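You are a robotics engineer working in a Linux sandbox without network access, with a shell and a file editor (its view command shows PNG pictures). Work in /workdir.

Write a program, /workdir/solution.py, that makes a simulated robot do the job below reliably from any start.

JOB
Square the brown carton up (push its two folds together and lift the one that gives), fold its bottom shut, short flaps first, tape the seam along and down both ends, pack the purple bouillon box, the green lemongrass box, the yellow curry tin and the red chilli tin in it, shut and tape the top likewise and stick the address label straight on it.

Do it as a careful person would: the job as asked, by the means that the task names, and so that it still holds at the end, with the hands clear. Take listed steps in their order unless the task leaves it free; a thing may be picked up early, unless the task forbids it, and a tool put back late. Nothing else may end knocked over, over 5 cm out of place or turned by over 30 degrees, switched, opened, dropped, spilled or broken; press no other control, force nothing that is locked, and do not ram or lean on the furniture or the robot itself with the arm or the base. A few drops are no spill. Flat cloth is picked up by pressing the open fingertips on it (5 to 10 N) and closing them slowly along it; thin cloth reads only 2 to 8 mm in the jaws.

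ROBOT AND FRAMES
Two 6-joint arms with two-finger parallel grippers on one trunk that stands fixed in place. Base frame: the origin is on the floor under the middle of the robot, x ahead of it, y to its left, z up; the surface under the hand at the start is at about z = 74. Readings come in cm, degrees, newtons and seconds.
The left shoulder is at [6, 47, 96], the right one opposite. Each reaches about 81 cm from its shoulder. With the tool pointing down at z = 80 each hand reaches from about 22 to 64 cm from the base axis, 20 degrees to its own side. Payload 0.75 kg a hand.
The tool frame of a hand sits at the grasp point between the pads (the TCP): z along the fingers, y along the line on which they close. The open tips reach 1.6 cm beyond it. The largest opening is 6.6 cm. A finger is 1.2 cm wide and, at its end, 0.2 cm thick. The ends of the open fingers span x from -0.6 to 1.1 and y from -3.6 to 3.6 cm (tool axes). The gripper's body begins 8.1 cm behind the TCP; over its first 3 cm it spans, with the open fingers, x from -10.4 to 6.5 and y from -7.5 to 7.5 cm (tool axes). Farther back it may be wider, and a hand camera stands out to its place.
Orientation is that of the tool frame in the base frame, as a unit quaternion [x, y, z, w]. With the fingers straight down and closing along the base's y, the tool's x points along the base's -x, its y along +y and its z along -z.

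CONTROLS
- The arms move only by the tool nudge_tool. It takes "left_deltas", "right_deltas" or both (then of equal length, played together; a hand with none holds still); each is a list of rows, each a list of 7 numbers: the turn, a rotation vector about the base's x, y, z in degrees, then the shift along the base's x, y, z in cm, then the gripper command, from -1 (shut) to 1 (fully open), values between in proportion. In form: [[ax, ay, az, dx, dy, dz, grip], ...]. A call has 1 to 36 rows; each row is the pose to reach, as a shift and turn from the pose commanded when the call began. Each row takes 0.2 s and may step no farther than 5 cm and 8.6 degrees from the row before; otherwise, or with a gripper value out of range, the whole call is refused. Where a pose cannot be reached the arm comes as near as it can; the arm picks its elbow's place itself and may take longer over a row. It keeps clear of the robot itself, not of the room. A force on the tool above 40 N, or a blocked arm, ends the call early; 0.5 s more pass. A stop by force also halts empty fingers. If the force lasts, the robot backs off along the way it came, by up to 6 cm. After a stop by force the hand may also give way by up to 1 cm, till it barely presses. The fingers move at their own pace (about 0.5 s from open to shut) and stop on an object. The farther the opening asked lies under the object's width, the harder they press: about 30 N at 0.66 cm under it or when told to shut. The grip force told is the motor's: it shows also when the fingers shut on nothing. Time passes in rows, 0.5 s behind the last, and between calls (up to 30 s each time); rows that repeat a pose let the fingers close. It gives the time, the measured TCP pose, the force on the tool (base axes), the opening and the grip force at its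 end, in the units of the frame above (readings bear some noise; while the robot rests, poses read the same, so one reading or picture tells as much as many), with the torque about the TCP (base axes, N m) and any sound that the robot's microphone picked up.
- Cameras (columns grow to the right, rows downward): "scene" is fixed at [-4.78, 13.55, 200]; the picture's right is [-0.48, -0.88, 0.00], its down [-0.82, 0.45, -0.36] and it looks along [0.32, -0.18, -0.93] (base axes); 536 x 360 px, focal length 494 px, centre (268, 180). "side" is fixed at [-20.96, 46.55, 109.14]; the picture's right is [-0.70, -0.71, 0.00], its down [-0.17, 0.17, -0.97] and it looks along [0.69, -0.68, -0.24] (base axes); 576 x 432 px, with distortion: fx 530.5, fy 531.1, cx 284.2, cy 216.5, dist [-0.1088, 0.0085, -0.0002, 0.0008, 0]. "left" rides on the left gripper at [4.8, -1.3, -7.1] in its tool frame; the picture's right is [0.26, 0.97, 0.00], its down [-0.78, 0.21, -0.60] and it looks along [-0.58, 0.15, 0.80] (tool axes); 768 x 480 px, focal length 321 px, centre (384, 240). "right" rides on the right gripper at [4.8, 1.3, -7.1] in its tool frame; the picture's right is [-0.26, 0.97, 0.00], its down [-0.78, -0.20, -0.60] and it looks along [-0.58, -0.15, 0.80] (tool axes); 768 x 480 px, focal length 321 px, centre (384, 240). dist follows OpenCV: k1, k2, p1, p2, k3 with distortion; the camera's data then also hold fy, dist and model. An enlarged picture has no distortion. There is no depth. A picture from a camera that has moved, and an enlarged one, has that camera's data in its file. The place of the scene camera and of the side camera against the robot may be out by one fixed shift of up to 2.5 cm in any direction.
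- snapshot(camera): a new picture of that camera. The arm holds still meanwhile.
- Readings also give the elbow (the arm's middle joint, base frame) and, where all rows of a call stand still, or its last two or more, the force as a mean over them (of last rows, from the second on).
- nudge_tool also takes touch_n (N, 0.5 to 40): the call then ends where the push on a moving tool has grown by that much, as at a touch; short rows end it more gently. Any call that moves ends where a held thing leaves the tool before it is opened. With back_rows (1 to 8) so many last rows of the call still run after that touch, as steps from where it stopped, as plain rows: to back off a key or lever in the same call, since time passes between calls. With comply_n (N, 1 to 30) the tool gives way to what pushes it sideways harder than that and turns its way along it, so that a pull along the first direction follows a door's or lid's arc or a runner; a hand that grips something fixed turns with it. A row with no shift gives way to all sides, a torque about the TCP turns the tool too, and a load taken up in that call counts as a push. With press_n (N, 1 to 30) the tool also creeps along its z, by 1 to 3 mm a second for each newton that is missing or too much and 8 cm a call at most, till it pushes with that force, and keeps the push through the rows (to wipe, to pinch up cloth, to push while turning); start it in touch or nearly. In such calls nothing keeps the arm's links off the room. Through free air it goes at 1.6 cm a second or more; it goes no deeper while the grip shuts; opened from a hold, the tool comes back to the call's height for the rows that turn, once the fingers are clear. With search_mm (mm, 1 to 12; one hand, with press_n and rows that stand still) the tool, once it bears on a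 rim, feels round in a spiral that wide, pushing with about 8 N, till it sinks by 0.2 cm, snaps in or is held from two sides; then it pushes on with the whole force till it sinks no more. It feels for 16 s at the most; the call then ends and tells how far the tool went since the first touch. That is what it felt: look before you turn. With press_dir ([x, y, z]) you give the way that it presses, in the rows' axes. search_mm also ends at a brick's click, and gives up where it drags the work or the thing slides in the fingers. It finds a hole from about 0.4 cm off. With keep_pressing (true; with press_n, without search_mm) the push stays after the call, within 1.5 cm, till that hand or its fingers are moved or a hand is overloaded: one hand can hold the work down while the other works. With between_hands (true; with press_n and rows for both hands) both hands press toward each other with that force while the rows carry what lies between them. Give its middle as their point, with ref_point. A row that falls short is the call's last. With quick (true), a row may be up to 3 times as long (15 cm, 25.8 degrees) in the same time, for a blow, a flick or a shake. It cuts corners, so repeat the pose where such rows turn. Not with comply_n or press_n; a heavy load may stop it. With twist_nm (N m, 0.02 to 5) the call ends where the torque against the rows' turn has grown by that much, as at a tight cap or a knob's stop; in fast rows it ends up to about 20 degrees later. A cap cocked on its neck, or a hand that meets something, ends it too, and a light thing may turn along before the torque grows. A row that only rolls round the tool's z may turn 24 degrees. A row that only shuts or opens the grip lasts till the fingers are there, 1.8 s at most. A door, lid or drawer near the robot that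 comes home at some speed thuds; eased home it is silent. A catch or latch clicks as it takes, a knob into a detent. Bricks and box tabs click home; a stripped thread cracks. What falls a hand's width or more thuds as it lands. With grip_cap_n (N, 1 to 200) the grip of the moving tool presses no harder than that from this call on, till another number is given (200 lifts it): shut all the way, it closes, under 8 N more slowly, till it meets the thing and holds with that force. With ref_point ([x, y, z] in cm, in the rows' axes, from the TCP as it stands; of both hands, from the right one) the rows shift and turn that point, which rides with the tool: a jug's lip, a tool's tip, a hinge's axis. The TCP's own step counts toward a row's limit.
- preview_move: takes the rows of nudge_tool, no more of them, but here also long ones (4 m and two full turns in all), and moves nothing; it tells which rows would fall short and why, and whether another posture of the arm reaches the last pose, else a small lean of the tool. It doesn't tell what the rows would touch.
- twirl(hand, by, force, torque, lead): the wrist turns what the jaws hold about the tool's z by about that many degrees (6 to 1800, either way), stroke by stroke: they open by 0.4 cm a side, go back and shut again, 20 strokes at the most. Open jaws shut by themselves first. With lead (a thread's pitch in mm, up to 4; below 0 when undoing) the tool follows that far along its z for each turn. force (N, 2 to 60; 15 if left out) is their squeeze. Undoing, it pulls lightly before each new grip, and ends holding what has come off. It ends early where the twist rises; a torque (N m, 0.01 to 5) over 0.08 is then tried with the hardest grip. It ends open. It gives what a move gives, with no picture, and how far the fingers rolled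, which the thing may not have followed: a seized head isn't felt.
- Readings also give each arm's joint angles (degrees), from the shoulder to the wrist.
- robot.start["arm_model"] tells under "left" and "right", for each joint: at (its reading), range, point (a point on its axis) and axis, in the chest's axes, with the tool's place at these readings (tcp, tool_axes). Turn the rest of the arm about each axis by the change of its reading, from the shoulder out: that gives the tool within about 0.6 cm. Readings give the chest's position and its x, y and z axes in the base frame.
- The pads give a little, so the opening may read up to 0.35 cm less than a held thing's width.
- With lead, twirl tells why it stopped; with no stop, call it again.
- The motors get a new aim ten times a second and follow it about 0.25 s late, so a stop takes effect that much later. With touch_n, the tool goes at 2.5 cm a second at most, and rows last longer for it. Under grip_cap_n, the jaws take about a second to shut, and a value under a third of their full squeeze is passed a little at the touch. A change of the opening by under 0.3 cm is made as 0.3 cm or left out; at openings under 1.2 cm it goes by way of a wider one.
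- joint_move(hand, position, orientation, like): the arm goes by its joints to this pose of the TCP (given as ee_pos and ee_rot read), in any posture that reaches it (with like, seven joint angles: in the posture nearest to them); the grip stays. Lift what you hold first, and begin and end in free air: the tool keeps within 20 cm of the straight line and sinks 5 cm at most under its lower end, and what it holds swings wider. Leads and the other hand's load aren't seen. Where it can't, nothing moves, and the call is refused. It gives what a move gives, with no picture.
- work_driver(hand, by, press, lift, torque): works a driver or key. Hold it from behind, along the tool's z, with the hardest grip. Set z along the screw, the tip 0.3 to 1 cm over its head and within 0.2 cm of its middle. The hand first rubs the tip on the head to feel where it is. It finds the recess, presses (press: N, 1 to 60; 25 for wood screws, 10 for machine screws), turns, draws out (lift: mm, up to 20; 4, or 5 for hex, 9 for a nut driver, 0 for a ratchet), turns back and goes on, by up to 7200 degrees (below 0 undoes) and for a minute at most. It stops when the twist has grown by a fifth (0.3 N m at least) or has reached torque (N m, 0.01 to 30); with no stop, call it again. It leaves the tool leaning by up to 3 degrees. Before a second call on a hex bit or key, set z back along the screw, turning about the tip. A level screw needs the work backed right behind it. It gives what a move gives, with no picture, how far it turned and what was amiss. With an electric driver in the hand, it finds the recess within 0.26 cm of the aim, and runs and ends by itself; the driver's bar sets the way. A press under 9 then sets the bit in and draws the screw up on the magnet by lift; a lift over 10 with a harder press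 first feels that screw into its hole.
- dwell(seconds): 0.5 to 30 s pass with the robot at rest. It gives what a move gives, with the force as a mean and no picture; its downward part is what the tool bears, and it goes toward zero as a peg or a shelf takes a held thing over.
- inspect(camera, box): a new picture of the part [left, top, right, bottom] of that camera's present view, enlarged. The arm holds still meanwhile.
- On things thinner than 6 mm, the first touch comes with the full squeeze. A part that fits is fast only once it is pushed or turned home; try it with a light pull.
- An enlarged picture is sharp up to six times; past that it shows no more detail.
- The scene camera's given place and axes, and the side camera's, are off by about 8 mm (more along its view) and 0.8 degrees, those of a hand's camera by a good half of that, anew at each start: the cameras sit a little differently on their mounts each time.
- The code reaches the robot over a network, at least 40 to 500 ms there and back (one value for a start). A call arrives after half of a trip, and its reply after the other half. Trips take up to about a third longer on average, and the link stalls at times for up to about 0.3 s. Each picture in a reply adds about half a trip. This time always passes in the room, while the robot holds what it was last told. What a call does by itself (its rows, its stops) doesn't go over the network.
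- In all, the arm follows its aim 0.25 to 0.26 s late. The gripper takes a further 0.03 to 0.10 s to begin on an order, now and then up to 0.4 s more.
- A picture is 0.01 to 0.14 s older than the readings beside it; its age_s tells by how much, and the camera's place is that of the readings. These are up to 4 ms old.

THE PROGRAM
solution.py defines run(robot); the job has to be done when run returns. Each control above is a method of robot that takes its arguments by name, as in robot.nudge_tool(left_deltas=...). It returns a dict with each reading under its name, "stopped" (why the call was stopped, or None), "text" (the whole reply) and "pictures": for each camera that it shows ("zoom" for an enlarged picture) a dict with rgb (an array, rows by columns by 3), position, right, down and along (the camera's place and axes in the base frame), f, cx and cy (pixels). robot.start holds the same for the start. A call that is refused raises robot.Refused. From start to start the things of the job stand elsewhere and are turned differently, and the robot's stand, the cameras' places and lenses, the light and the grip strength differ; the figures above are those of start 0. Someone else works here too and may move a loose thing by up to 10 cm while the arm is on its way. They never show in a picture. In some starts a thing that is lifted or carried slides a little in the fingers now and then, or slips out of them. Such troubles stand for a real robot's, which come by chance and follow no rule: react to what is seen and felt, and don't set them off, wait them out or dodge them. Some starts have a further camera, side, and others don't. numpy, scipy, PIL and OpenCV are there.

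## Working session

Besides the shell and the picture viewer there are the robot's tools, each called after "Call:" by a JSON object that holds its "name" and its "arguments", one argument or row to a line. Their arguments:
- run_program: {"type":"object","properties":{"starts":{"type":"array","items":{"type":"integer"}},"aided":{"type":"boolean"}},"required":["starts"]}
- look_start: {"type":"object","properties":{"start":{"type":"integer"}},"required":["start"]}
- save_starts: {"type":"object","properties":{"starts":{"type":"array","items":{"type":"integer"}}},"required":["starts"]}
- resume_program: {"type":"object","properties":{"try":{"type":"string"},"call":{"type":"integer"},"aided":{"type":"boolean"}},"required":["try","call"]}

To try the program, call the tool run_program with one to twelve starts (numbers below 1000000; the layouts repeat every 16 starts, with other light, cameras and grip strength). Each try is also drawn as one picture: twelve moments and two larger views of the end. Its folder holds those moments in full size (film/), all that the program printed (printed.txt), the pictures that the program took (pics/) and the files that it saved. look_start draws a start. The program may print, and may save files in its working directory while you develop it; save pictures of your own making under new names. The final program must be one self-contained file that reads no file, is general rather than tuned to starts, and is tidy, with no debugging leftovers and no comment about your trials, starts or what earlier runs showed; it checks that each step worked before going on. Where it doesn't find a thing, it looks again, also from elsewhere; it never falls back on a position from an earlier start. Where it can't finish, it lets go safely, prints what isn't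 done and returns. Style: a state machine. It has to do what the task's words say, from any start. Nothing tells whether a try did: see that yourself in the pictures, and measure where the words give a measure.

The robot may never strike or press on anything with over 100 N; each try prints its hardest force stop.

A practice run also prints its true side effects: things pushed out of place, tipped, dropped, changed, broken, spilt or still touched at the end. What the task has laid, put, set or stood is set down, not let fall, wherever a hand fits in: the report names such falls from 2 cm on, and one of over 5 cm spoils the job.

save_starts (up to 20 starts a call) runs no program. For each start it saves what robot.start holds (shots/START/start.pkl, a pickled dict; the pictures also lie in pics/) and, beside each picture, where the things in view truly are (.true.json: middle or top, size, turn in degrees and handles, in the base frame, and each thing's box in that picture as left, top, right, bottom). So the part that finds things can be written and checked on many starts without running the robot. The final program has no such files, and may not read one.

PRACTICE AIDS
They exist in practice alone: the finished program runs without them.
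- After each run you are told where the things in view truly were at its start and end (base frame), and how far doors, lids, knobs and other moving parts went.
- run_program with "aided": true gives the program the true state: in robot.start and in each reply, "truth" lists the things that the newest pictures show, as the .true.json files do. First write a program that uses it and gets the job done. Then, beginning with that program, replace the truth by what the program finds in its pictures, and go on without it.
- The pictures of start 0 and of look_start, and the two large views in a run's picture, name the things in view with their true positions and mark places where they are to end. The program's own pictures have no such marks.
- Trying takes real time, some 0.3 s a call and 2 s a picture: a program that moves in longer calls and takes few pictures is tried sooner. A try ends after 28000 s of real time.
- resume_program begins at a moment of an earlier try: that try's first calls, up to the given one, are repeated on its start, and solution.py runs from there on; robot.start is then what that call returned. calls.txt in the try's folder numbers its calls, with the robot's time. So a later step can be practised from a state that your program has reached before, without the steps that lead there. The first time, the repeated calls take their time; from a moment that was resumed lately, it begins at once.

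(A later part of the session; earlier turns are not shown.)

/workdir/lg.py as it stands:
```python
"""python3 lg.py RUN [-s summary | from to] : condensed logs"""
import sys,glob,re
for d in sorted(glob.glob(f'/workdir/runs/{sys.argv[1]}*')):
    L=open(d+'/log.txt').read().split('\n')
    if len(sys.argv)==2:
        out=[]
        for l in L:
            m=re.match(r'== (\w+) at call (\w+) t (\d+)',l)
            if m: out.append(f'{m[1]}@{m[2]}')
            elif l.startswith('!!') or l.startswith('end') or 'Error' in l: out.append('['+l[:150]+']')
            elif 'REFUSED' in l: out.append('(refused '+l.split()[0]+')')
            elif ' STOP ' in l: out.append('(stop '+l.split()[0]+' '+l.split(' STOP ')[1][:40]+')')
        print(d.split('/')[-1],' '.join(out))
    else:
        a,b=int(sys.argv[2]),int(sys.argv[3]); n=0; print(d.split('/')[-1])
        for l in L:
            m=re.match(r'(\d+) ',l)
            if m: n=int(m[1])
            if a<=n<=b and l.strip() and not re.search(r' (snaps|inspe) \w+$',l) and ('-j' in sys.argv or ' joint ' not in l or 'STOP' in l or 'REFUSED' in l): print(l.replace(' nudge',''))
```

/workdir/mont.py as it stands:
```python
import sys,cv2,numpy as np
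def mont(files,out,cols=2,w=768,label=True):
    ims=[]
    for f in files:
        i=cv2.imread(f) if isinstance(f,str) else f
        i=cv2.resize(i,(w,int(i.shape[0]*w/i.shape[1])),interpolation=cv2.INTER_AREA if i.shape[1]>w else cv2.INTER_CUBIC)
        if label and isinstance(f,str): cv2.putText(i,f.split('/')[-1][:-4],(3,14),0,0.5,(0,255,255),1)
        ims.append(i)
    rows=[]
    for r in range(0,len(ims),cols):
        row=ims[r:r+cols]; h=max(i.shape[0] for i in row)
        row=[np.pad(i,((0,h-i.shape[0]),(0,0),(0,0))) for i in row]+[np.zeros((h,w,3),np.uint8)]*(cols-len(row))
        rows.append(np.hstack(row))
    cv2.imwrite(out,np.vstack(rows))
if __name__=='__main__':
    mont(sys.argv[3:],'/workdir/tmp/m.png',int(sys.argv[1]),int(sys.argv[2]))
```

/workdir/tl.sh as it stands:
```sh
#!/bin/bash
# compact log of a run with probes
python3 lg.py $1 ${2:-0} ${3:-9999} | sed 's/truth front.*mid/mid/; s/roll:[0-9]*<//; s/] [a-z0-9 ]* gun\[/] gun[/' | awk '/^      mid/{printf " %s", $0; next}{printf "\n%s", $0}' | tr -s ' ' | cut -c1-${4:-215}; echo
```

```bash
cd /workdir && cat devhook.py; python3 mont.py 3 600 runs/100_start33/f298_cov.jpg runs/100_start33/f302_cov.jpg runs/100_start33/f306_cov.jpg runs/100_start33/f375_cov.jpg runs/100_start33/f379_cov.jpg runs/100_start33/f383_cov.jpg; grep -i 'cov' runs/100_start33/log.txt | head
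```

```text
# ---- development hook (not part of the final program)
import sys as _sys, os as _os, pickle as _pk, glob as _glob, re as _re, traceback as _tb, time as _time, builtins as _bi
np.set_printoptions(precision=1, suppress=True, linewidth=220)
_log = open('log.txt', 'w', buffering=1)
def LOG(*a): _bi.print(*a, file=_log)
def print(*a): LOG('!!', *a); _bi.print(*a)
def _where():
    f, out = _sys._getframe(1), []
    while f:
        s = f.f_locals.get('self')
        if isinstance(s, Bench) and f.f_code.co_name not in ('run', 'g', '<lambda>', '<listcomp>', '<dictcomp>', '<genexpr>'): out.append(f'{f.f_code.co_name}:{f.f_lineno}')
        f = f.f_back
    return '<'.join(out[:1] + out[1:][-1:])
def _drawn(view, solids, colour):
    im = np.ascontiguousarray(view.rgb[..., ::-1]); S = view.local(np.array(solids))
    for uv, W in view.outlines(S).values(): cv2.polylines(im, [np.round(np.clip(uv, -1e5, 1e5) * 8).astype(np.int32)], True, (255, 200, 0), 1, cv2.LINE_AA, 3)
    r = view.rim(S)
    if r:
        st = np.maximum(r[4], .9); f, g, h = find_edges(view.tint(colour), view.hidden(colour), r[2], r[3] * st[:, None], 5); hit = g & (np.abs(f * st / r[4]) < 3)
        for p, a, b in zip(r[2], hit, h):
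            if a or not b: cv2.circle(im, tuple(np.round(p).astype(int).tolist()), 2, (0, 255, 0) if a else (0, 0, 255), -1)
    return im
class _Tap:
    def __init__(s, robot): s.robot, s.start, s.Refused, s.n, s.job, s.truth, s.move, s.t, s.fits = robot, robot.start, robot.Refused, 0, None, {}, None, 0, 0
    def __getattr__(s, name):
        def call(**k):
            s.n += 1
            try: r = getattr(s.robot, name)(**k)
            except s.Refused as e: LOG(s.n, _where(), name, 'REFUSED', str(e)[:200]); s.n -= DEV.get('refused', 0); raise
            s.t = r.get('time_s', s.t)
            if 'right_moment' in r: s.last = r
            if 'truth' in r: s.truth = {t['name']: t for t in r['truth']}
            line = f"{s.n} {s.t:.0f}s {_where()} {name[:5]}"
            if name in ('nudge_tool', 'joint_move', 'dwell'):
                s.move = s.n, r['time_s'], r['right_ee_pos']
                for a in s.job.hands.arms:
                    if a.side + '_deltas' in k or k.get('hand') == a.side:
                        a.read(r)
                        line += f" {a.side[0].upper()}{len(k.get(a.side + '_deltas', []))} tip{a.tip} " + (f"lag{a.lag} a{gap(a.goal, a.pose)[1]:.0f} F{a.force.round()} w{a.width:.2f}" + (f" M{(s.job.box.pose[:3, :3].T @ a.moment).round()}" if ('tape' in _where() or 'exper' in _where()) and a.side == 'right' else '') if name != 'joint_move' else f'q{a.q.round()}')
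                text = r['text']; extra = _re.findall(r'(?:heard|sound)[^\n]*', text) + [l for l in text.split('\n') if 'short' in l]
                line += ''.join(' | ' + x[:200] for x in extra) + (f" STOP {r['stopped']}" if r['stopped'] else '')
            else: line += ' ' + k.get('camera', '')
            LOG(_re.sub(r'\[ +', '[', _re.sub(r' +', ' ', line)).replace('. ', ' ').replace('.]', ']'))
            if name == 'nudge_tool' and _where().split('<')[-1].split(':')[0] in DEV.get('probe', ()):
                cv2.imwrite(f'f{s.n:03d}_probe.jpg', s.inspect(camera='scene', box=[160, 70, 428, 250])['pictures']['zoom']['rgb'][..., ::-1]); LOG('      ' + _true_box() + ''.join(f" gun{at(inv(s.job.box.pose @ pose(p=Z * s.job.box.top)), v['centre'])}" for n, v in s.truth.items() if n == 'red tape gun' and 'tape' in _where()))
            return r
        return call
def _true_box():
    t = _tap.truth
    if 'brown carton' not in t: return ''
    c = t['brown carton']; out = f"truth front{V(*c['centre'])} yaw {c['yaw']} tilt {c['tilt']}"
    if 'brown carton back wall' in t: out += f" mid{(V(*c['centre']) + t['brown carton back wall']['centre']) / 2}"
    return out + ' ' + ' '.join(n.split()[2][0] + f"{v['now']:.0f}" for n, v in sorted(t.items()) if n.startswith('brown carton ') and 'now' in v and ('top' if _tap.job.box and _tap.job.box.upright else 'bottom') in n) + ''.join(f" sq{v['now']:.0f}" for n, v in t.items() if n == 'brown carton left wall')
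_fit = Fit.__init__
def _fit2(self, views, colour, model, *a, **k):
    _fit(self, views, colour, model, *a, **k); _tap.fits += 1; tag = f'{_tap.n:03d}_{_tap.fits:03d}'
    line = f'    fit {tag} {colour} share {self.share:.2f} n {self.count}'
    if len(self.x) < 20:
        line += f' x{self.x} sd {np.sqrt(np.trace(self.cov[:2, :2])):.2f}'
        T = _tap.truth
        if colour == 'tape': S = model(self.x); line += f' roll {S[0].mean(0)} roller {S[1].mean(0)}'
        if colour == 'card': line += '\n      ' + _true_box()
        for n, v in T.items():
            if colour != 'card' and (n.startswith(colour) and 'gun' not in n or colour in ('red', 'tape') and n == 'red tape gun' or colour == 'paper' and 'label' in n) and 'centre' in v: line += f" | {n.split()[-1]} {v['centre']} {v.get('yaw')} t{v.get('tilt')}"
    LOG(_re.sub(r'\[ +', '[', _re.sub(r'(?<=\S) +', ' ', line)))
    if len(self.x) < 20 or self.share < 0.8:
        for i, v in enumerate(views): cv2.imwrite(f'f{tag}_{i}.jpg', _drawn(v, model(self.x), colour), [cv2.IMWRITE_JPEG_QUALITY, 80])
Fit.__init__ = _fit2
_bfit = Box.fit
def _bfit2(self, views, *a, **k):
    before = self.state.copy(); r = _bfit(self, views, *a, **k)
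    if _tap.truth:
        _pk.dump(dict(where=_where(), before=before, state=self.state, upright=self.upright, ok=r, truth=_tap.truth, q=[a.q for a in _tap.job.hands.arms], w=[a.width for a in _tap.job.hands.arms],
                  views=[dict(png=cv2.imencode('.png', v.rgb)[1], f=v.f, centre=v.centre, camera=v.camera, name=v.arm.side if v.arm else 'scene', white=_tap.job.eyes.white[v.arm.side if v.arm else 'scene']) for v in views]), open(f'box_{_tap.n:03d}.pkl', 'wb'))
    return r
Box.fit = _bfit2
_cov = coverage
def coverage(view, points, aside):
    r = _cov(view, points, aside); im = np.ascontiguousarray(view.rgb[..., ::-1]); LOG('    coverage', r)
    for p in view.pixel(points): cv2.circle(im, tuple(np.round(np.clip(p, -1e4, 1e4)).astype(int).tolist()), 1, (255, 0, 0), -1)
    cv2.imwrite(f'f{_tap.n:03d}_cov.jpg', im); return r
class _P(_pk.Pickler):
    def persistent_id(s, o): return 'robot' if o is _tap else o.__name__ if isinstance(o, type) and globals().get(o.__name__) is o else None
class _U(_pk.Unpickler):
    def persistent_load(s, p): return _tap if p == 'robot' else globals()[p]
class _Stop(Exception): pass
def _state(name, f):
    def g(self):
        LOG(f'== {name} at call {_tap.move and _tap.move[0]} t {_tap.t:.0f} cpu {_time.process_time():.0f}')
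        if _tap.move:
            with open(f'job_{_tap.move[1]:.1f}_{name}.pkl', 'wb') as h:
                _pk.dump((_tap.move, name), h); o = self.eyes.overview; keep = dict(o.__dict__)
                for k in ('rgb', 'light', 'hue', 'chroma', 'dark'): o.__dict__.pop(k, None)
                _P(h).dump(self); o.__dict__.update(keep)
        if name == DEV.get('stop') or (name, self.done) == DEV.get('stop'): raise _Stop
        try: return f(self)
        except Trouble:
            LOG('   ', ' '.join(f'{x.name}:{x.lineno}' for x in _tb.extract_tb(_sys.exc_info()[2])[1:])); self.troubled = getattr(self, 'troubled', 0) + 1
            for cam in ('scene', 'left', 'right') if DEV.get('shots', 1) else ():
                cv2.imwrite(f'f{_tap.n + 1:03d}_trouble_{cam}.jpg', (self.eyes.scene(grid((25, 60), (-35, 5), (80, 80))) if cam == 'scene' else self.eyes.hand(getattr(self, cam))).rgb[..., ::-1])
            LOG('      ' + _true_box())
            if self.troubled > DEV.get('troubles', 99): LOG('!!', name, _sys.exc_info()[1]); _bi.print(name, _sys.exc_info()[1]); raise _Stop
            raise
    return g
for _n in DEV_STATES: setattr(Job, _n, _state(_n, getattr(Job, _n)))
def run(robot):
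    global _tap
    _tap = _Tap(robot); t = robot.start['time_s']; state = 'survey'
    if t > 0:
        hits = []
        for p in sorted(_glob.glob(f'/workdir/runs/{DEV["src"]}*/job_*.pkl'), key=lambda p: -_os.path.getmtime(p)):
            move, name = _pk.load(open(p, 'rb'))
            if move[0] == DEV['call'] and DEV.get('state', name) == name: hits.append(p)
        h = open(hits[-1], 'rb'); _tap.move, state = _pk.load(h); job = _U(h).load(); _tap.n = _tap.move[0]; job.troubled = 0; LOG('resumed', hits[-1], np.subtract(_tap.move[2], robot.start['right_ee_pos']))
        for a in job.hands.arms: a.read(robot.start)
        state = DEV.get('then', state); exec(DEV.get('fix', ''), globals(), dict(job=job))
    else: job = Job(_tap)
    _tap.job = job
    try: job.run(state)
    except _Stop: LOG('stopped')
    except Exception: LOG(_tb.format_exc()); _bi.print(_tb.format_exc()[-400:])
    LOG(f'end t {_tap.t:.0f} cpu {_time.process_time():.0f}')
    coverage 1.0
    coverage 1.0
    coverage 0.0
!! check_tape: the tape does not cover the seam and both ends
    coverage 1.0
    coverage 1.0
    coverage 0.0
!! check_tape: the tape does not cover the seam and both ends
    coverage 1.0
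    coverage 1.0
```

View /workdir/tmp/m.png

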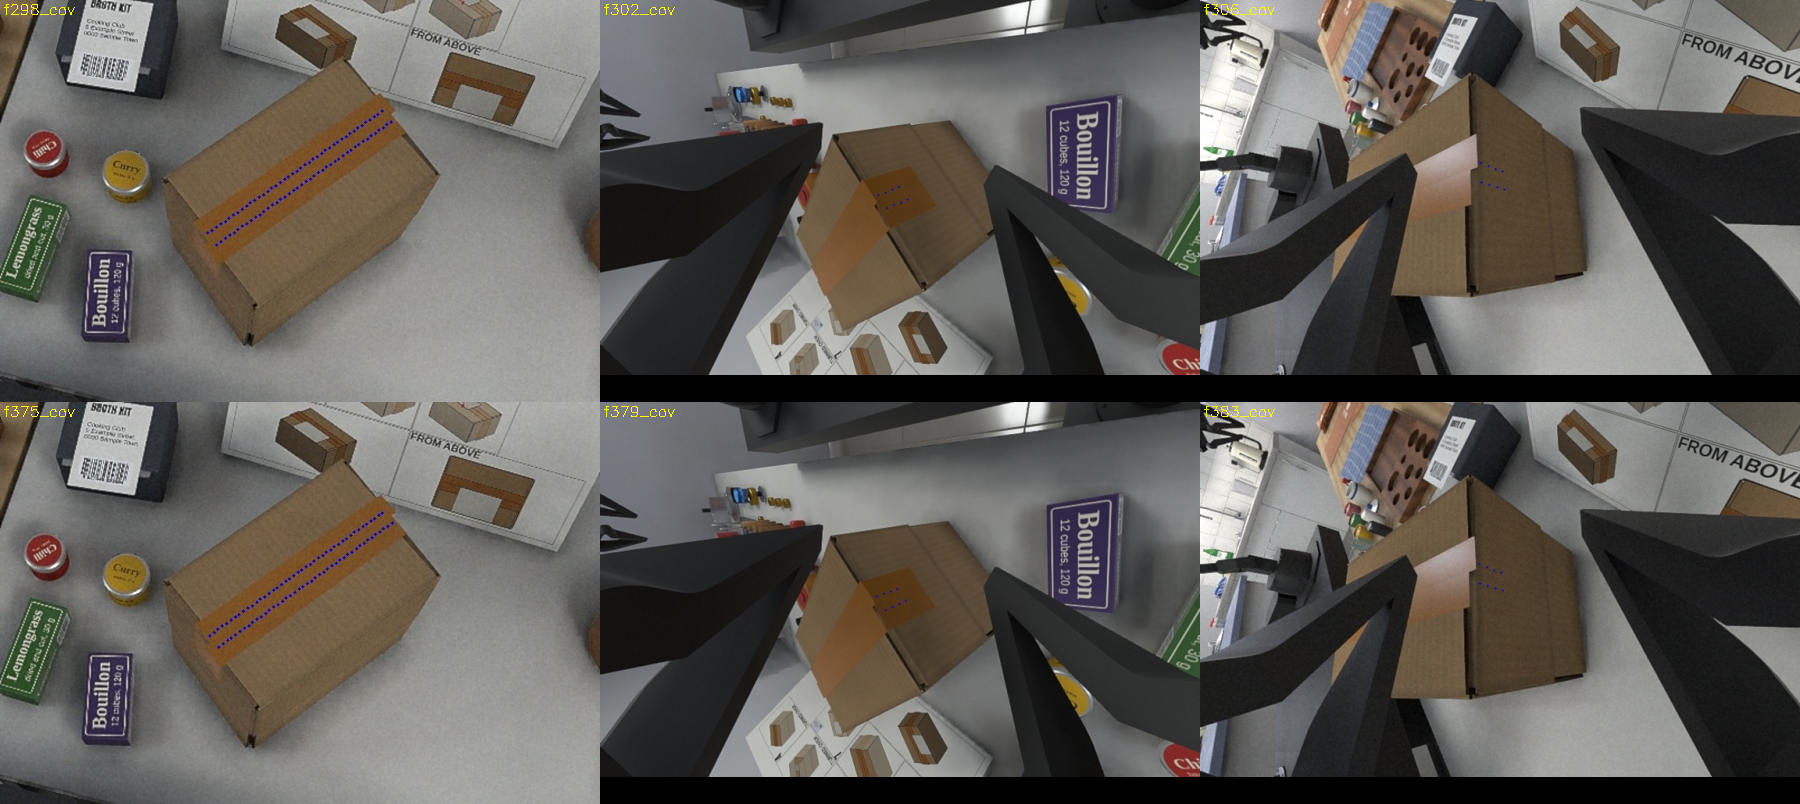

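```bash
cd /workdir && ./tl.sh 100_start33 251 286 230; echo; ./tl.sh 100_start33 328 350 230
```

```text
100_start33
251 384s fetch_gun:1649 R19 tip[56.6 -29.9 112.1] lag[-0 0.1 1 ] a2 F[10 0 -0] w2.17
== hang_gun at call 251 t 384 cpu 18
252 385s hang_gun:1658 R5 tip[60.3 -28.8 112.1] lag[-0.1 0.3 0.8] a1 F[-12 -2 -8] w2.17
 fit 254_061 tape share 0.44 n 105 x[0.6 -0.6 0.5 -3.1 -11.5 -1.6] sd 0.15 roll [62.1 -30. 102.8] roller [57.6 -24.2 93.3] | gun [61.4, -29.9, 106.6] 77.0 t101
255 388s hang_gun:1658 R7 tip[59.9 -28.3 112.8] lag[-0.1 0.2 0.7] a1 F[-13 -2 -10] w2.17
 fit 257_062 tape share 0.47 n 107 x[0.2 -0.1 -0.1 0.2 -0.5 0.5] sd 0.14 roll [60.5 -31.2 103.6] roller [55.1 -26.7 93.8] | gun [60.3, -30.3, 107.5] 145.0 t89
258 390s hang_gun:1663 R2 tip[59.9 -28.3 112.8] lag[-0.1 0.2 0.7] a1 F[-8 -2 -8] w2.19
259 393s hang_gun:1664 R10 tip[60.2 -28 112.7] lag[-0.2 0.2 1.3] a2 F[13 1 -2] w2.20
260 394s hang_gun:1665 R2 tip[60.2 -28.1 112.7] lag[-0.2 0.3 1.3] a2 F[9 1 -3] w2.17
261 396s hang_gun:1658 R7 tip[60 -28.1 113 ] lag[-0.1 0.3 0.8] a1 F[-11 -2 -8] w2.17
 fit 263_063 tape share 0.48 n 108 x[-0.1 -0. 0.1 0.5 -2.2 0.7] sd 0.13 roll [60.8 -30.9 103.6] roller [55.6 -26.1 93.8] | gun [60.5, -30.0, 107.5] 127.0 t91
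264 399s hang_gun:1658 R4 tip[60 -28.1 113 ] lag[-0.2 0.2 0.8] a1 F[-9 -0 -8] w2.17
 fit 266_064 tape share 0.47 n 106 x[0. 0. 0. 0.2 0. 0.2] sd 0.13 roll [60.5 -31.2 103.6] roller [55. -26.8 93.9] | gun [60.4, -30.2, 107.5] 155.0 t89
== tape at call 264 t 399 cpu 19
267 402s tape:1703 R8 tip[58.2 -26.6 105.5] lag[-0 0.1 1.2] a2 F[13 1 -2] w2.17 M[-11 4 13]
268 404s tape:1704 R5 tip[57.4 -26.1 106.1] lag[-0.9 1.7 1.1] a3 F[14 -1 -2] w2.20 M[-7 -77 1]
269 410s tape:1705 R29 tip[51 -20.7 114.1] lag[0 0.1 0.9] a2 F[10 5 -0] w2.19 M[-11 26 7] | heard: rip
 fit 271_065 card share 0.75 n 332 x[41.5 -15. -39.4 87.1 94.9 83.7 95.2 90. 4.4 -2.4 -8.4 1.6] sd 0.05 mid[42.1 -14.9 86.6] b90 f90 l91 r96 sq87
272 416s tape:1708 R22 tip[44.3 -15.3 112.9] lag[-0.2 0.5 -1.1] a1 F[5 3 8] w2.17 M[-38 7 3] | heard: rip, rip, rip
273 420s tape:1713 L13 tip[38.2 -4.3 99.7] lag[0.1 -0.1 0 ] a0 F[5 -10 -0] w6.59
276 426s tape:1716 L12 tip[42.4 -6.8 88.9] lag[0.2 0.7 -2.7] a3 F[-4 6 18] w6.59
 fit 278_066 card share 0.81 n 300 x[41.4 -15.2 -39.7 87.2 95.1 79.3 90.6 90. 5.8 -1.6 -1.4 1.4] sd 0.05 mid[42. -15.1 86.6] b90 f90 l91 r96 sq87
279 433s tape:1718 R27 tip[34.6 -7.2 114 ] lag[-0 0 0.6] a1 F[-3 -6 -9] w2.17 M[23 13 4] | heard: rip, rip, rip
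280 437s tape:1719 R14 tip[20.4 4.4 104.2] lag[0.1 0.1 0.7] a2 F[-1 1 -1] w2.17 M[-7 37 -19]
281 439s tape:1720 R9 tip[20.4 4.5 103.7] lag[0.1 0 0.7] a2 F[1 -8 -6] w2.19 M[11 39 23] | heard: rip
282 440s tape:1721 R3 tip[20.4 4.3 102.2] lag[0.1 0.2 0.7] a2 F[-1 0 -1] w2.19 M[-1 31 -21]
283 443s tape:1722 R10 tip[21.7 3.6 100.1] lag[1.1 -0.3 0.6] a3 F[-3 0 -1] w2.20 M[7 56 -10] | heard: rip
284 446s tape:1724 R12 tip[25.4 0.8 103.9] lag[0.6 -0.3 0.7] a3 F[-2 13 -5] w2.20 M[10 38 -13] | heard: snap
285 449s tape:1728 R8 tip[22.4 2.9 110.6] lag[0.1 0 0.8] a2 F[1 -9 -7] w2.20 M[2 48 13]
286 451s tape:1729 L6 tip[46.2 -1.8 96 ] lag[-0.2 -0.3 0.4] a1 F[1 -1 -4] w6.59
== return_gun at call 286 t 451 cpu 19



100_start33
328 530s fetch_gun:1649 R19 tip[57 -30 111.9] lag[-0 0.2 1.2] a2 F[12 1 -0] w2.17
== hang_gun at call 328 t 530 cpu 21
329 531s hang_gun:1658 R5 tip[60.7 -28.6 111.9] lag[-0.2 0.2 0.9] a1 F[-11 -2 -10] w2.17
 fit 331_073 tape share 0.48 n 114 x[0.6 -0.6 0.7 -4.2 -13.3 -2.9] sd 0.15 roll [62.9 -29.5 102.6] roller [58.4 -23.6 93.1] | gun [61.9, -29.5, 106.3] 75.0 t102
332 534s hang_gun:1658 R7 tip[60.3 -28.3 112.7] lag[-0.2 0.1 0.9] a1 F[-13 -2 -11] w2.17
 fit 334_074 tape share 0.46 n 109 x[0.2 -0.1 -0.1 0.6 -0.1 1.6] sd 0.14 roll [60.8 -31.2 103.4] roller [55.4 -26.7 93.7] | gun [60.6, -30.3, 107.3] 148.0 t89
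335 536s hang_gun:1663 R2 tip[60.3 -28.3 112.7] lag[-0.2 0.1 0.9] a1 F[-12 -2 -9] w2.19
336 539s hang_gun:1664 R10 tip[60.6 -27.9 112.6] lag[-0.2 0.1 1.5] a2 F[13 1 -1] w2.20
337 540s hang_gun:1665 R2 tip[60.6 -28 112.6] lag[-0.2 0.1 1.5] a2 F[12 2 -2] w2.17
338 542s hang_gun:1658 R7 tip[60.5 -27.9 113 ] lag[-0.2 0.1 1 ] a1 F[-10 -2 -9] w2.17
 fit 340_075 tape share 0.47 n 109 x[-0.2 -0.1 0.2 -0.3 -3. -0.3] sd 0.14 roll [61.6 -30.5 103.4] roller [56.4 -25.8 93.6] | gun [61.1, -29.7, 107.3] 114.0 t92
341 544s hang_gun:1658 R4 tip[60.2 -28.1 113 ] lag[-0.1 0.2 0.9] a1 F[-10 -2 -10] w2.17
 fit 343_076 tape share 0.48 n 112 x[0.1 0. -0. 0.8 0.2 1.1] sd 0.13 roll [60.7 -31.2 103.5] roller [55.2 -26.7 93.7] | gun [60.5, -30.2, 107.4] 156.0 t89
== tape at call 341 t 544 cpu 22
344 548s tape:1703 R8 tip[58.5 -26.7 105.6] lag[-0.1 0.2 1.4] a2 F[13 2 -2] w2.17 M[-15 1 14]
345 549s tape:1704 R5 tip[57.7 -26.3 106.2] lag[-0.9 1.8 1.3] a3 F[13 -0 -3] w2.20 M[2 -90 -8]
346 556s tape:1705 R29 tip[51.3 -20.7 114.3] lag[-0 0 1.1] a2 F[10 3 1] w2.19 M[-13 31 10]
 fit 348_077 card share 0.76 n 376 x[41.7 -15.2 -39.2 87.3 103.5 87.7 92.5 90.4 2.7 -5.7 -4.7 1.7] sd 0.05 mid[42.4 -15.1 86.6] b90 f90 l91 r96 sq87
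349 562s tape:1708 R22 tip[44.4 -15.4 113.1] lag[-0.2 0.5 -0.8] a1 F[6 3 6] w2.17 M[-21 6 4] | heard: rip, rip, rip, rip
350 565s tape:1713 L13 tip[37.6 -4 100.1] lag[-0 -0 -0] a0 F[4 -10 -0] w6.59
```

```bash
cd /workdir && for r in 099_start34 100_start33 100_start40 100_start41 100_start42 100_start44 100_start46 100_start47; do echo "#### $r"; grep -h 'tape:170[3-5]\|tape:16[0-9][0-9].* R5 \|coverage\|== tape' runs/$r/log.txt | sed 's/roll:[0-9]*<//; s/nudge //' | awk '/coverage/{printf " %s", $2; next}{printf "\n%s", $0}' | cut -c1-170 | head -22; echo; done
```

```text
#### 099_start34

== tape at call 237 t 344 cpu 1
242 350s tape:1688 R5 tip[56 -27.3 105.9] lag[-0.9 1.8 1.2] a3 F[15 -1 -2] w2.18 M[-6 -97 -10] | heard: rip
260 384s tape:1703 R14 tip[19.2 2.9 103.9] lag[0.2 0.2 0.9] a1 F[0 1 -1] w2.17 M[-9 35 -20]
261 384s tape:1703 inspe scene
262 387s tape:1704 R9 tip[19.3 3.1 103.5] lag[0.1 -0 0.8] a1 F[2 -10 -5] w2.18 M[15 38 15] | heard: rip
263 387s tape:1704 inspe scene
264 388s tape:1705 R3 tip[19.2 3 102 ] lag[0.1 0.1 0.9] a1 F[-1 1 -1] w2.18 M[-4 32 -16]
265 388s tape:1705 inspe scene 1.0 1.0 1.0

#### 100_start33

== tape at call 264 t 399 cpu 19
267 402s tape:1703 R8 tip[58.2 -26.6 105.5] lag[-0 0.1 1.2] a2 F[13 1 -2] w2.17 M[-11 4 13]
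268 404s tape:1704 R5 tip[57.4 -26.1 106.1] lag[-0.9 1.7 1.1] a3 F[14 -1 -2] w2.20 M[-7 -77 1]
269 410s tape:1705 R29 tip[51 -20.7 114.1] lag[0 0.1 0.9] a2 F[10 5 -0] w2.19 M[-11 26 7] | heard: rip 1.0 1.0 0.0
== tape at call 341 t 544 cpu 22
344 548s tape:1703 R8 tip[58.5 -26.7 105.6] lag[-0.1 0.2 1.4] a2 F[13 2 -2] w2.17 M[-15 1 14]
345 549s tape:1704 R5 tip[57.7 -26.3 106.2] lag[-0.9 1.8 1.3] a3 F[13 -0 -3] w2.20 M[2 -90 -8]
346 556s tape:1705 R29 tip[51.3 -20.7 114.3] lag[-0 0 1.1] a2 F[10 3 1] w2.19 M[-13 31 10] 1.0 1.0 0.0
== tape at call 418 t 691 cpu 26
421 694s tape:1703 R8 tip[58.8 -26.8 105.6] lag[-0.1 0.3 1.3] a2 F[13 2 -3] w2.17 M[-15 4 15]
422 696s tape:1704 R5 tip[58 -26.2 106.2] lag[-0.9 1.8 1.1] a3 F[14 1 -4] w2.20 M[-1 -91 -11]
423 702s tape:1705 R29 tip[51.6 -20.7 114.3] lag[-0.1 0.1 0.9] a2 F[9 3 -0] w2.19 M[-14 24 7] 1.0 1.0 0.0
== tape at call 495 t 838 cpu 29
498 841s tape:1703 R8 tip[58.9 -26.5 105.3] lag[0 0.1 1.4] a2 F[12 2 -2] w2.17 M[-10 6 10]
499 843s tape:1704 R5 tip[58.1 -26 106.1] lag[-0.9 1.7 1.3] a3 F[15 -1 -2] w2.20 M[-1 -92 -13]
500 849s tape:1705 R29 tip[51.8 -20.4 114.1] lag[-0 -0.2 1.1] a1 F[11 5 -0] w2.19 M[-12 26 7] | heard: rip 1.0 1.0 0.0
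== tape at call 572 t 985 cpu 33
575 988s tape:1703 R8 tip[59.3 -26.4 105.4] lag[-0.1 0 1.6] a2 F[14 2 -2] w2.17 M[-16 6 12]
576 990s tape:1704 R5 tip[58.3 -26 106 ] lag[-0.8 1.7 1.5] a3 F[11 -1 -6] w2.20 M[2 -91 -10]
577 996s tape:1705 R29 tip[51.9 -20.4 114.4] lag[-0 -0.1 1.1] a2 F[11 4 -0] w2.19 M[-15 24 8] 1.0 1.0 0.0
== tape at call 650 t 1133 cpu 37

#### 100_start40

== tape at call 201 t 298 cpu 12
204 300s tape:1703 R8 tip[58 -27.2 105.8] lag[0 0.2 1.2] a2 F[12 1 -3] w2.18 M[-17 12 12]
205 302s tape:1704 R5 tip[56.9 -26.5 106.3] lag[-0.6 1.5 1.1] a3 F[14 -1 -3] w2.21 M[-20 -65 10]
206 308s tape:1705 R29 tip[50.8 -21.2 114.4] lag[-0 0 0.9] a1 F[10 4 -1] w2.18 M[-13 27 6] 1.0 1.0 0.0
== tape at call 297 t 452 cpu 17
300 455s tape:1703 R8 tip[58.1 -27 105.8] lag[0.2 0.2 1.2] a2 F[12 1 -2] w2.18 M[-16 7 14]
301 457s tape:1704 R5 tip[57.2 -26.4 106.4] lag[-0.6 1.6 1 ] a3 F[12 -1 -4] w2.19 M[1 -89 -9]
302 463s tape:1705 R29 tip[50.9 -21 114.4] lag[0 0.1 0.8] a1 F[10 4 -0] w2.18 M[-11 25 10] 1.0 1.0 0.0

#### 100_start41

== tape at call 217 t 326 cpu 18
220 329s tape:1703 R8 tip[57.7 -27 105.1] lag[-0 0.1 1.5] a2 F[13 2 -2] w2.17 M[-15 6 9]
221 331s tape:1704 R5 tip[56.9 -26.8 105.8] lag[-0.9 1.9 1.4] a3 F[16 -1 -3] w2.17 M[2 -102 -12] | heard: rip
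222 337s tape:1705 R28 tip[50.5 -21.2 113.8] lag[-0 -0.1 1.2] a2 F[10 5 0] w2.17 M[-12 27 13] | heard: rip 1.0 1.0 1.0
== tape at call 628 t 931 cpu 73
631 934s tape:1703 R8 tip[57.6 -27.7 98.2] lag[0.3 0.1 0.9] a2 F[10 0 -5] w2.17 M[-10 7 18]
632 936s tape:1704 R5 tip[57 -27.3 98.3] lag[-0.6 1.9 0.7] a3 F[14 -2 -5] w2.20 M[-9 -83 12] | heard: rip
633 942s tape:1705 R28 tip[51 -21.6 106 ] lag[0.2 0.2 0.7] a1 F[10 3 -2] w2.17 M[-17 28 9] | heard: rip 1.0 1.0 1.0

#### 100_start42

== tape at call 264 t 418 cpu 18
267 421s tape:1703 R8 tip[57.5 -26.2 105.6] lag[0.2 0.1 1.6] a2 F[13 1 -3] w2.18 M[-12 6 14]
268 423s tape:1704 R5 tip[56.8 -25.6 106.2] lag[-0.7 1.7 1.6] a3 F[14 -1 -3] w2.18 M[-22 -64 15]
269 430s tape:1705 R29 tip[50.8 -19.8 114.2] lag[-0.1 -0 1.3] a2 F[10 5 2] w2.18 M[-15 27 6] 1.0 1.0 0.0
== tape at call 377 t 634 cpu 23
380 637s tape:1703 R8 tip[58.1 -26.1 106.4] lag[-0.1 0.1 1.7] a2 F[14 2 -2] w2.18 M[-10 4 15]
381 639s tape:1704 R5 tip[57.4 -25.7 106.6] lag[-0.9 1.8 1.6] a3 F[13 -1 -4] w2.18 M[2 -79 -7] | heard: rip
382 646s tape:1705 R29 tip[51.1 -19.6 114.7] lag[-0.1 -0.1 1.4] a2 F[11 6 2] w2.18 M[-11 20 10] | heard: rip 1.0 1.0 1.0

#### 100_start44

== tape at call 269 t 367 cpu 22
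272 370s tape:1703 R9 tip[55.9 -27.2 105.4] lag[0.1 -0 1 ] a2 F[13 3 -3] w2.17 M[-14 -1 14]
273 371s tape:1704 R5 tip[55.3 -26.8 105.9] lag[-0.9 1.7 1 ] a4 F[14 -2 -4] w2.20 M[-6 -104 -5] | heard: rip
274 378s tape:1705 R29 tip[49 -21 114.2] lag[0.1 -0.1 0.7] a2 F[9 4 0] w2.17 M[-11 23 3] | heard: rip, rip 1.0 1.0 1.0

#### 100_start46

== tape at call 254 t 440 cpu 16
257 444s tape:1703 R8 tip[57.3 -29 105.2] lag[-0 0.4 1.4] a2 F[12 1 -2] w2.16 M[-17 -3 13]
258 446s tape:1704 R5 tip[56.6 -28.3 105.8] lag[-0.8 2 1.4] a3 F[16 -2 -3] w2.20 M[-5 -95 -2] | heard: rip
259 453s tape:1705 R29 tip[50.6 -22.3 114.3] lag[-0 0.2 1.1] a2 F[10 5 1] w2.16 M[-16 24 5] 1.0 1.0 1.0

#### 100_start47

== tape at call 196 t 306 cpu 14
199 309s tape:1703 R8 tip[56.9 -26.5 106.1] lag[0 -0 1.4] a2 F[12 2 -2] w2.18 M[-18 1 7]
200 311s tape:1704 R5 tip[56.1 -26.2 106.3] lag[-0.9 1.7 1.2] a3 F[14 -2 -2] w2.19 M[-17 -88 4]
201 317s tape:1705 R29 tip[49.5 -20.7 114.3] lag[0.1 -0.1 1.1] a2 F[10 4 2] w2.18 M[-14 24 6] | heard: rip, rip 1.0 1.0 1.0
```

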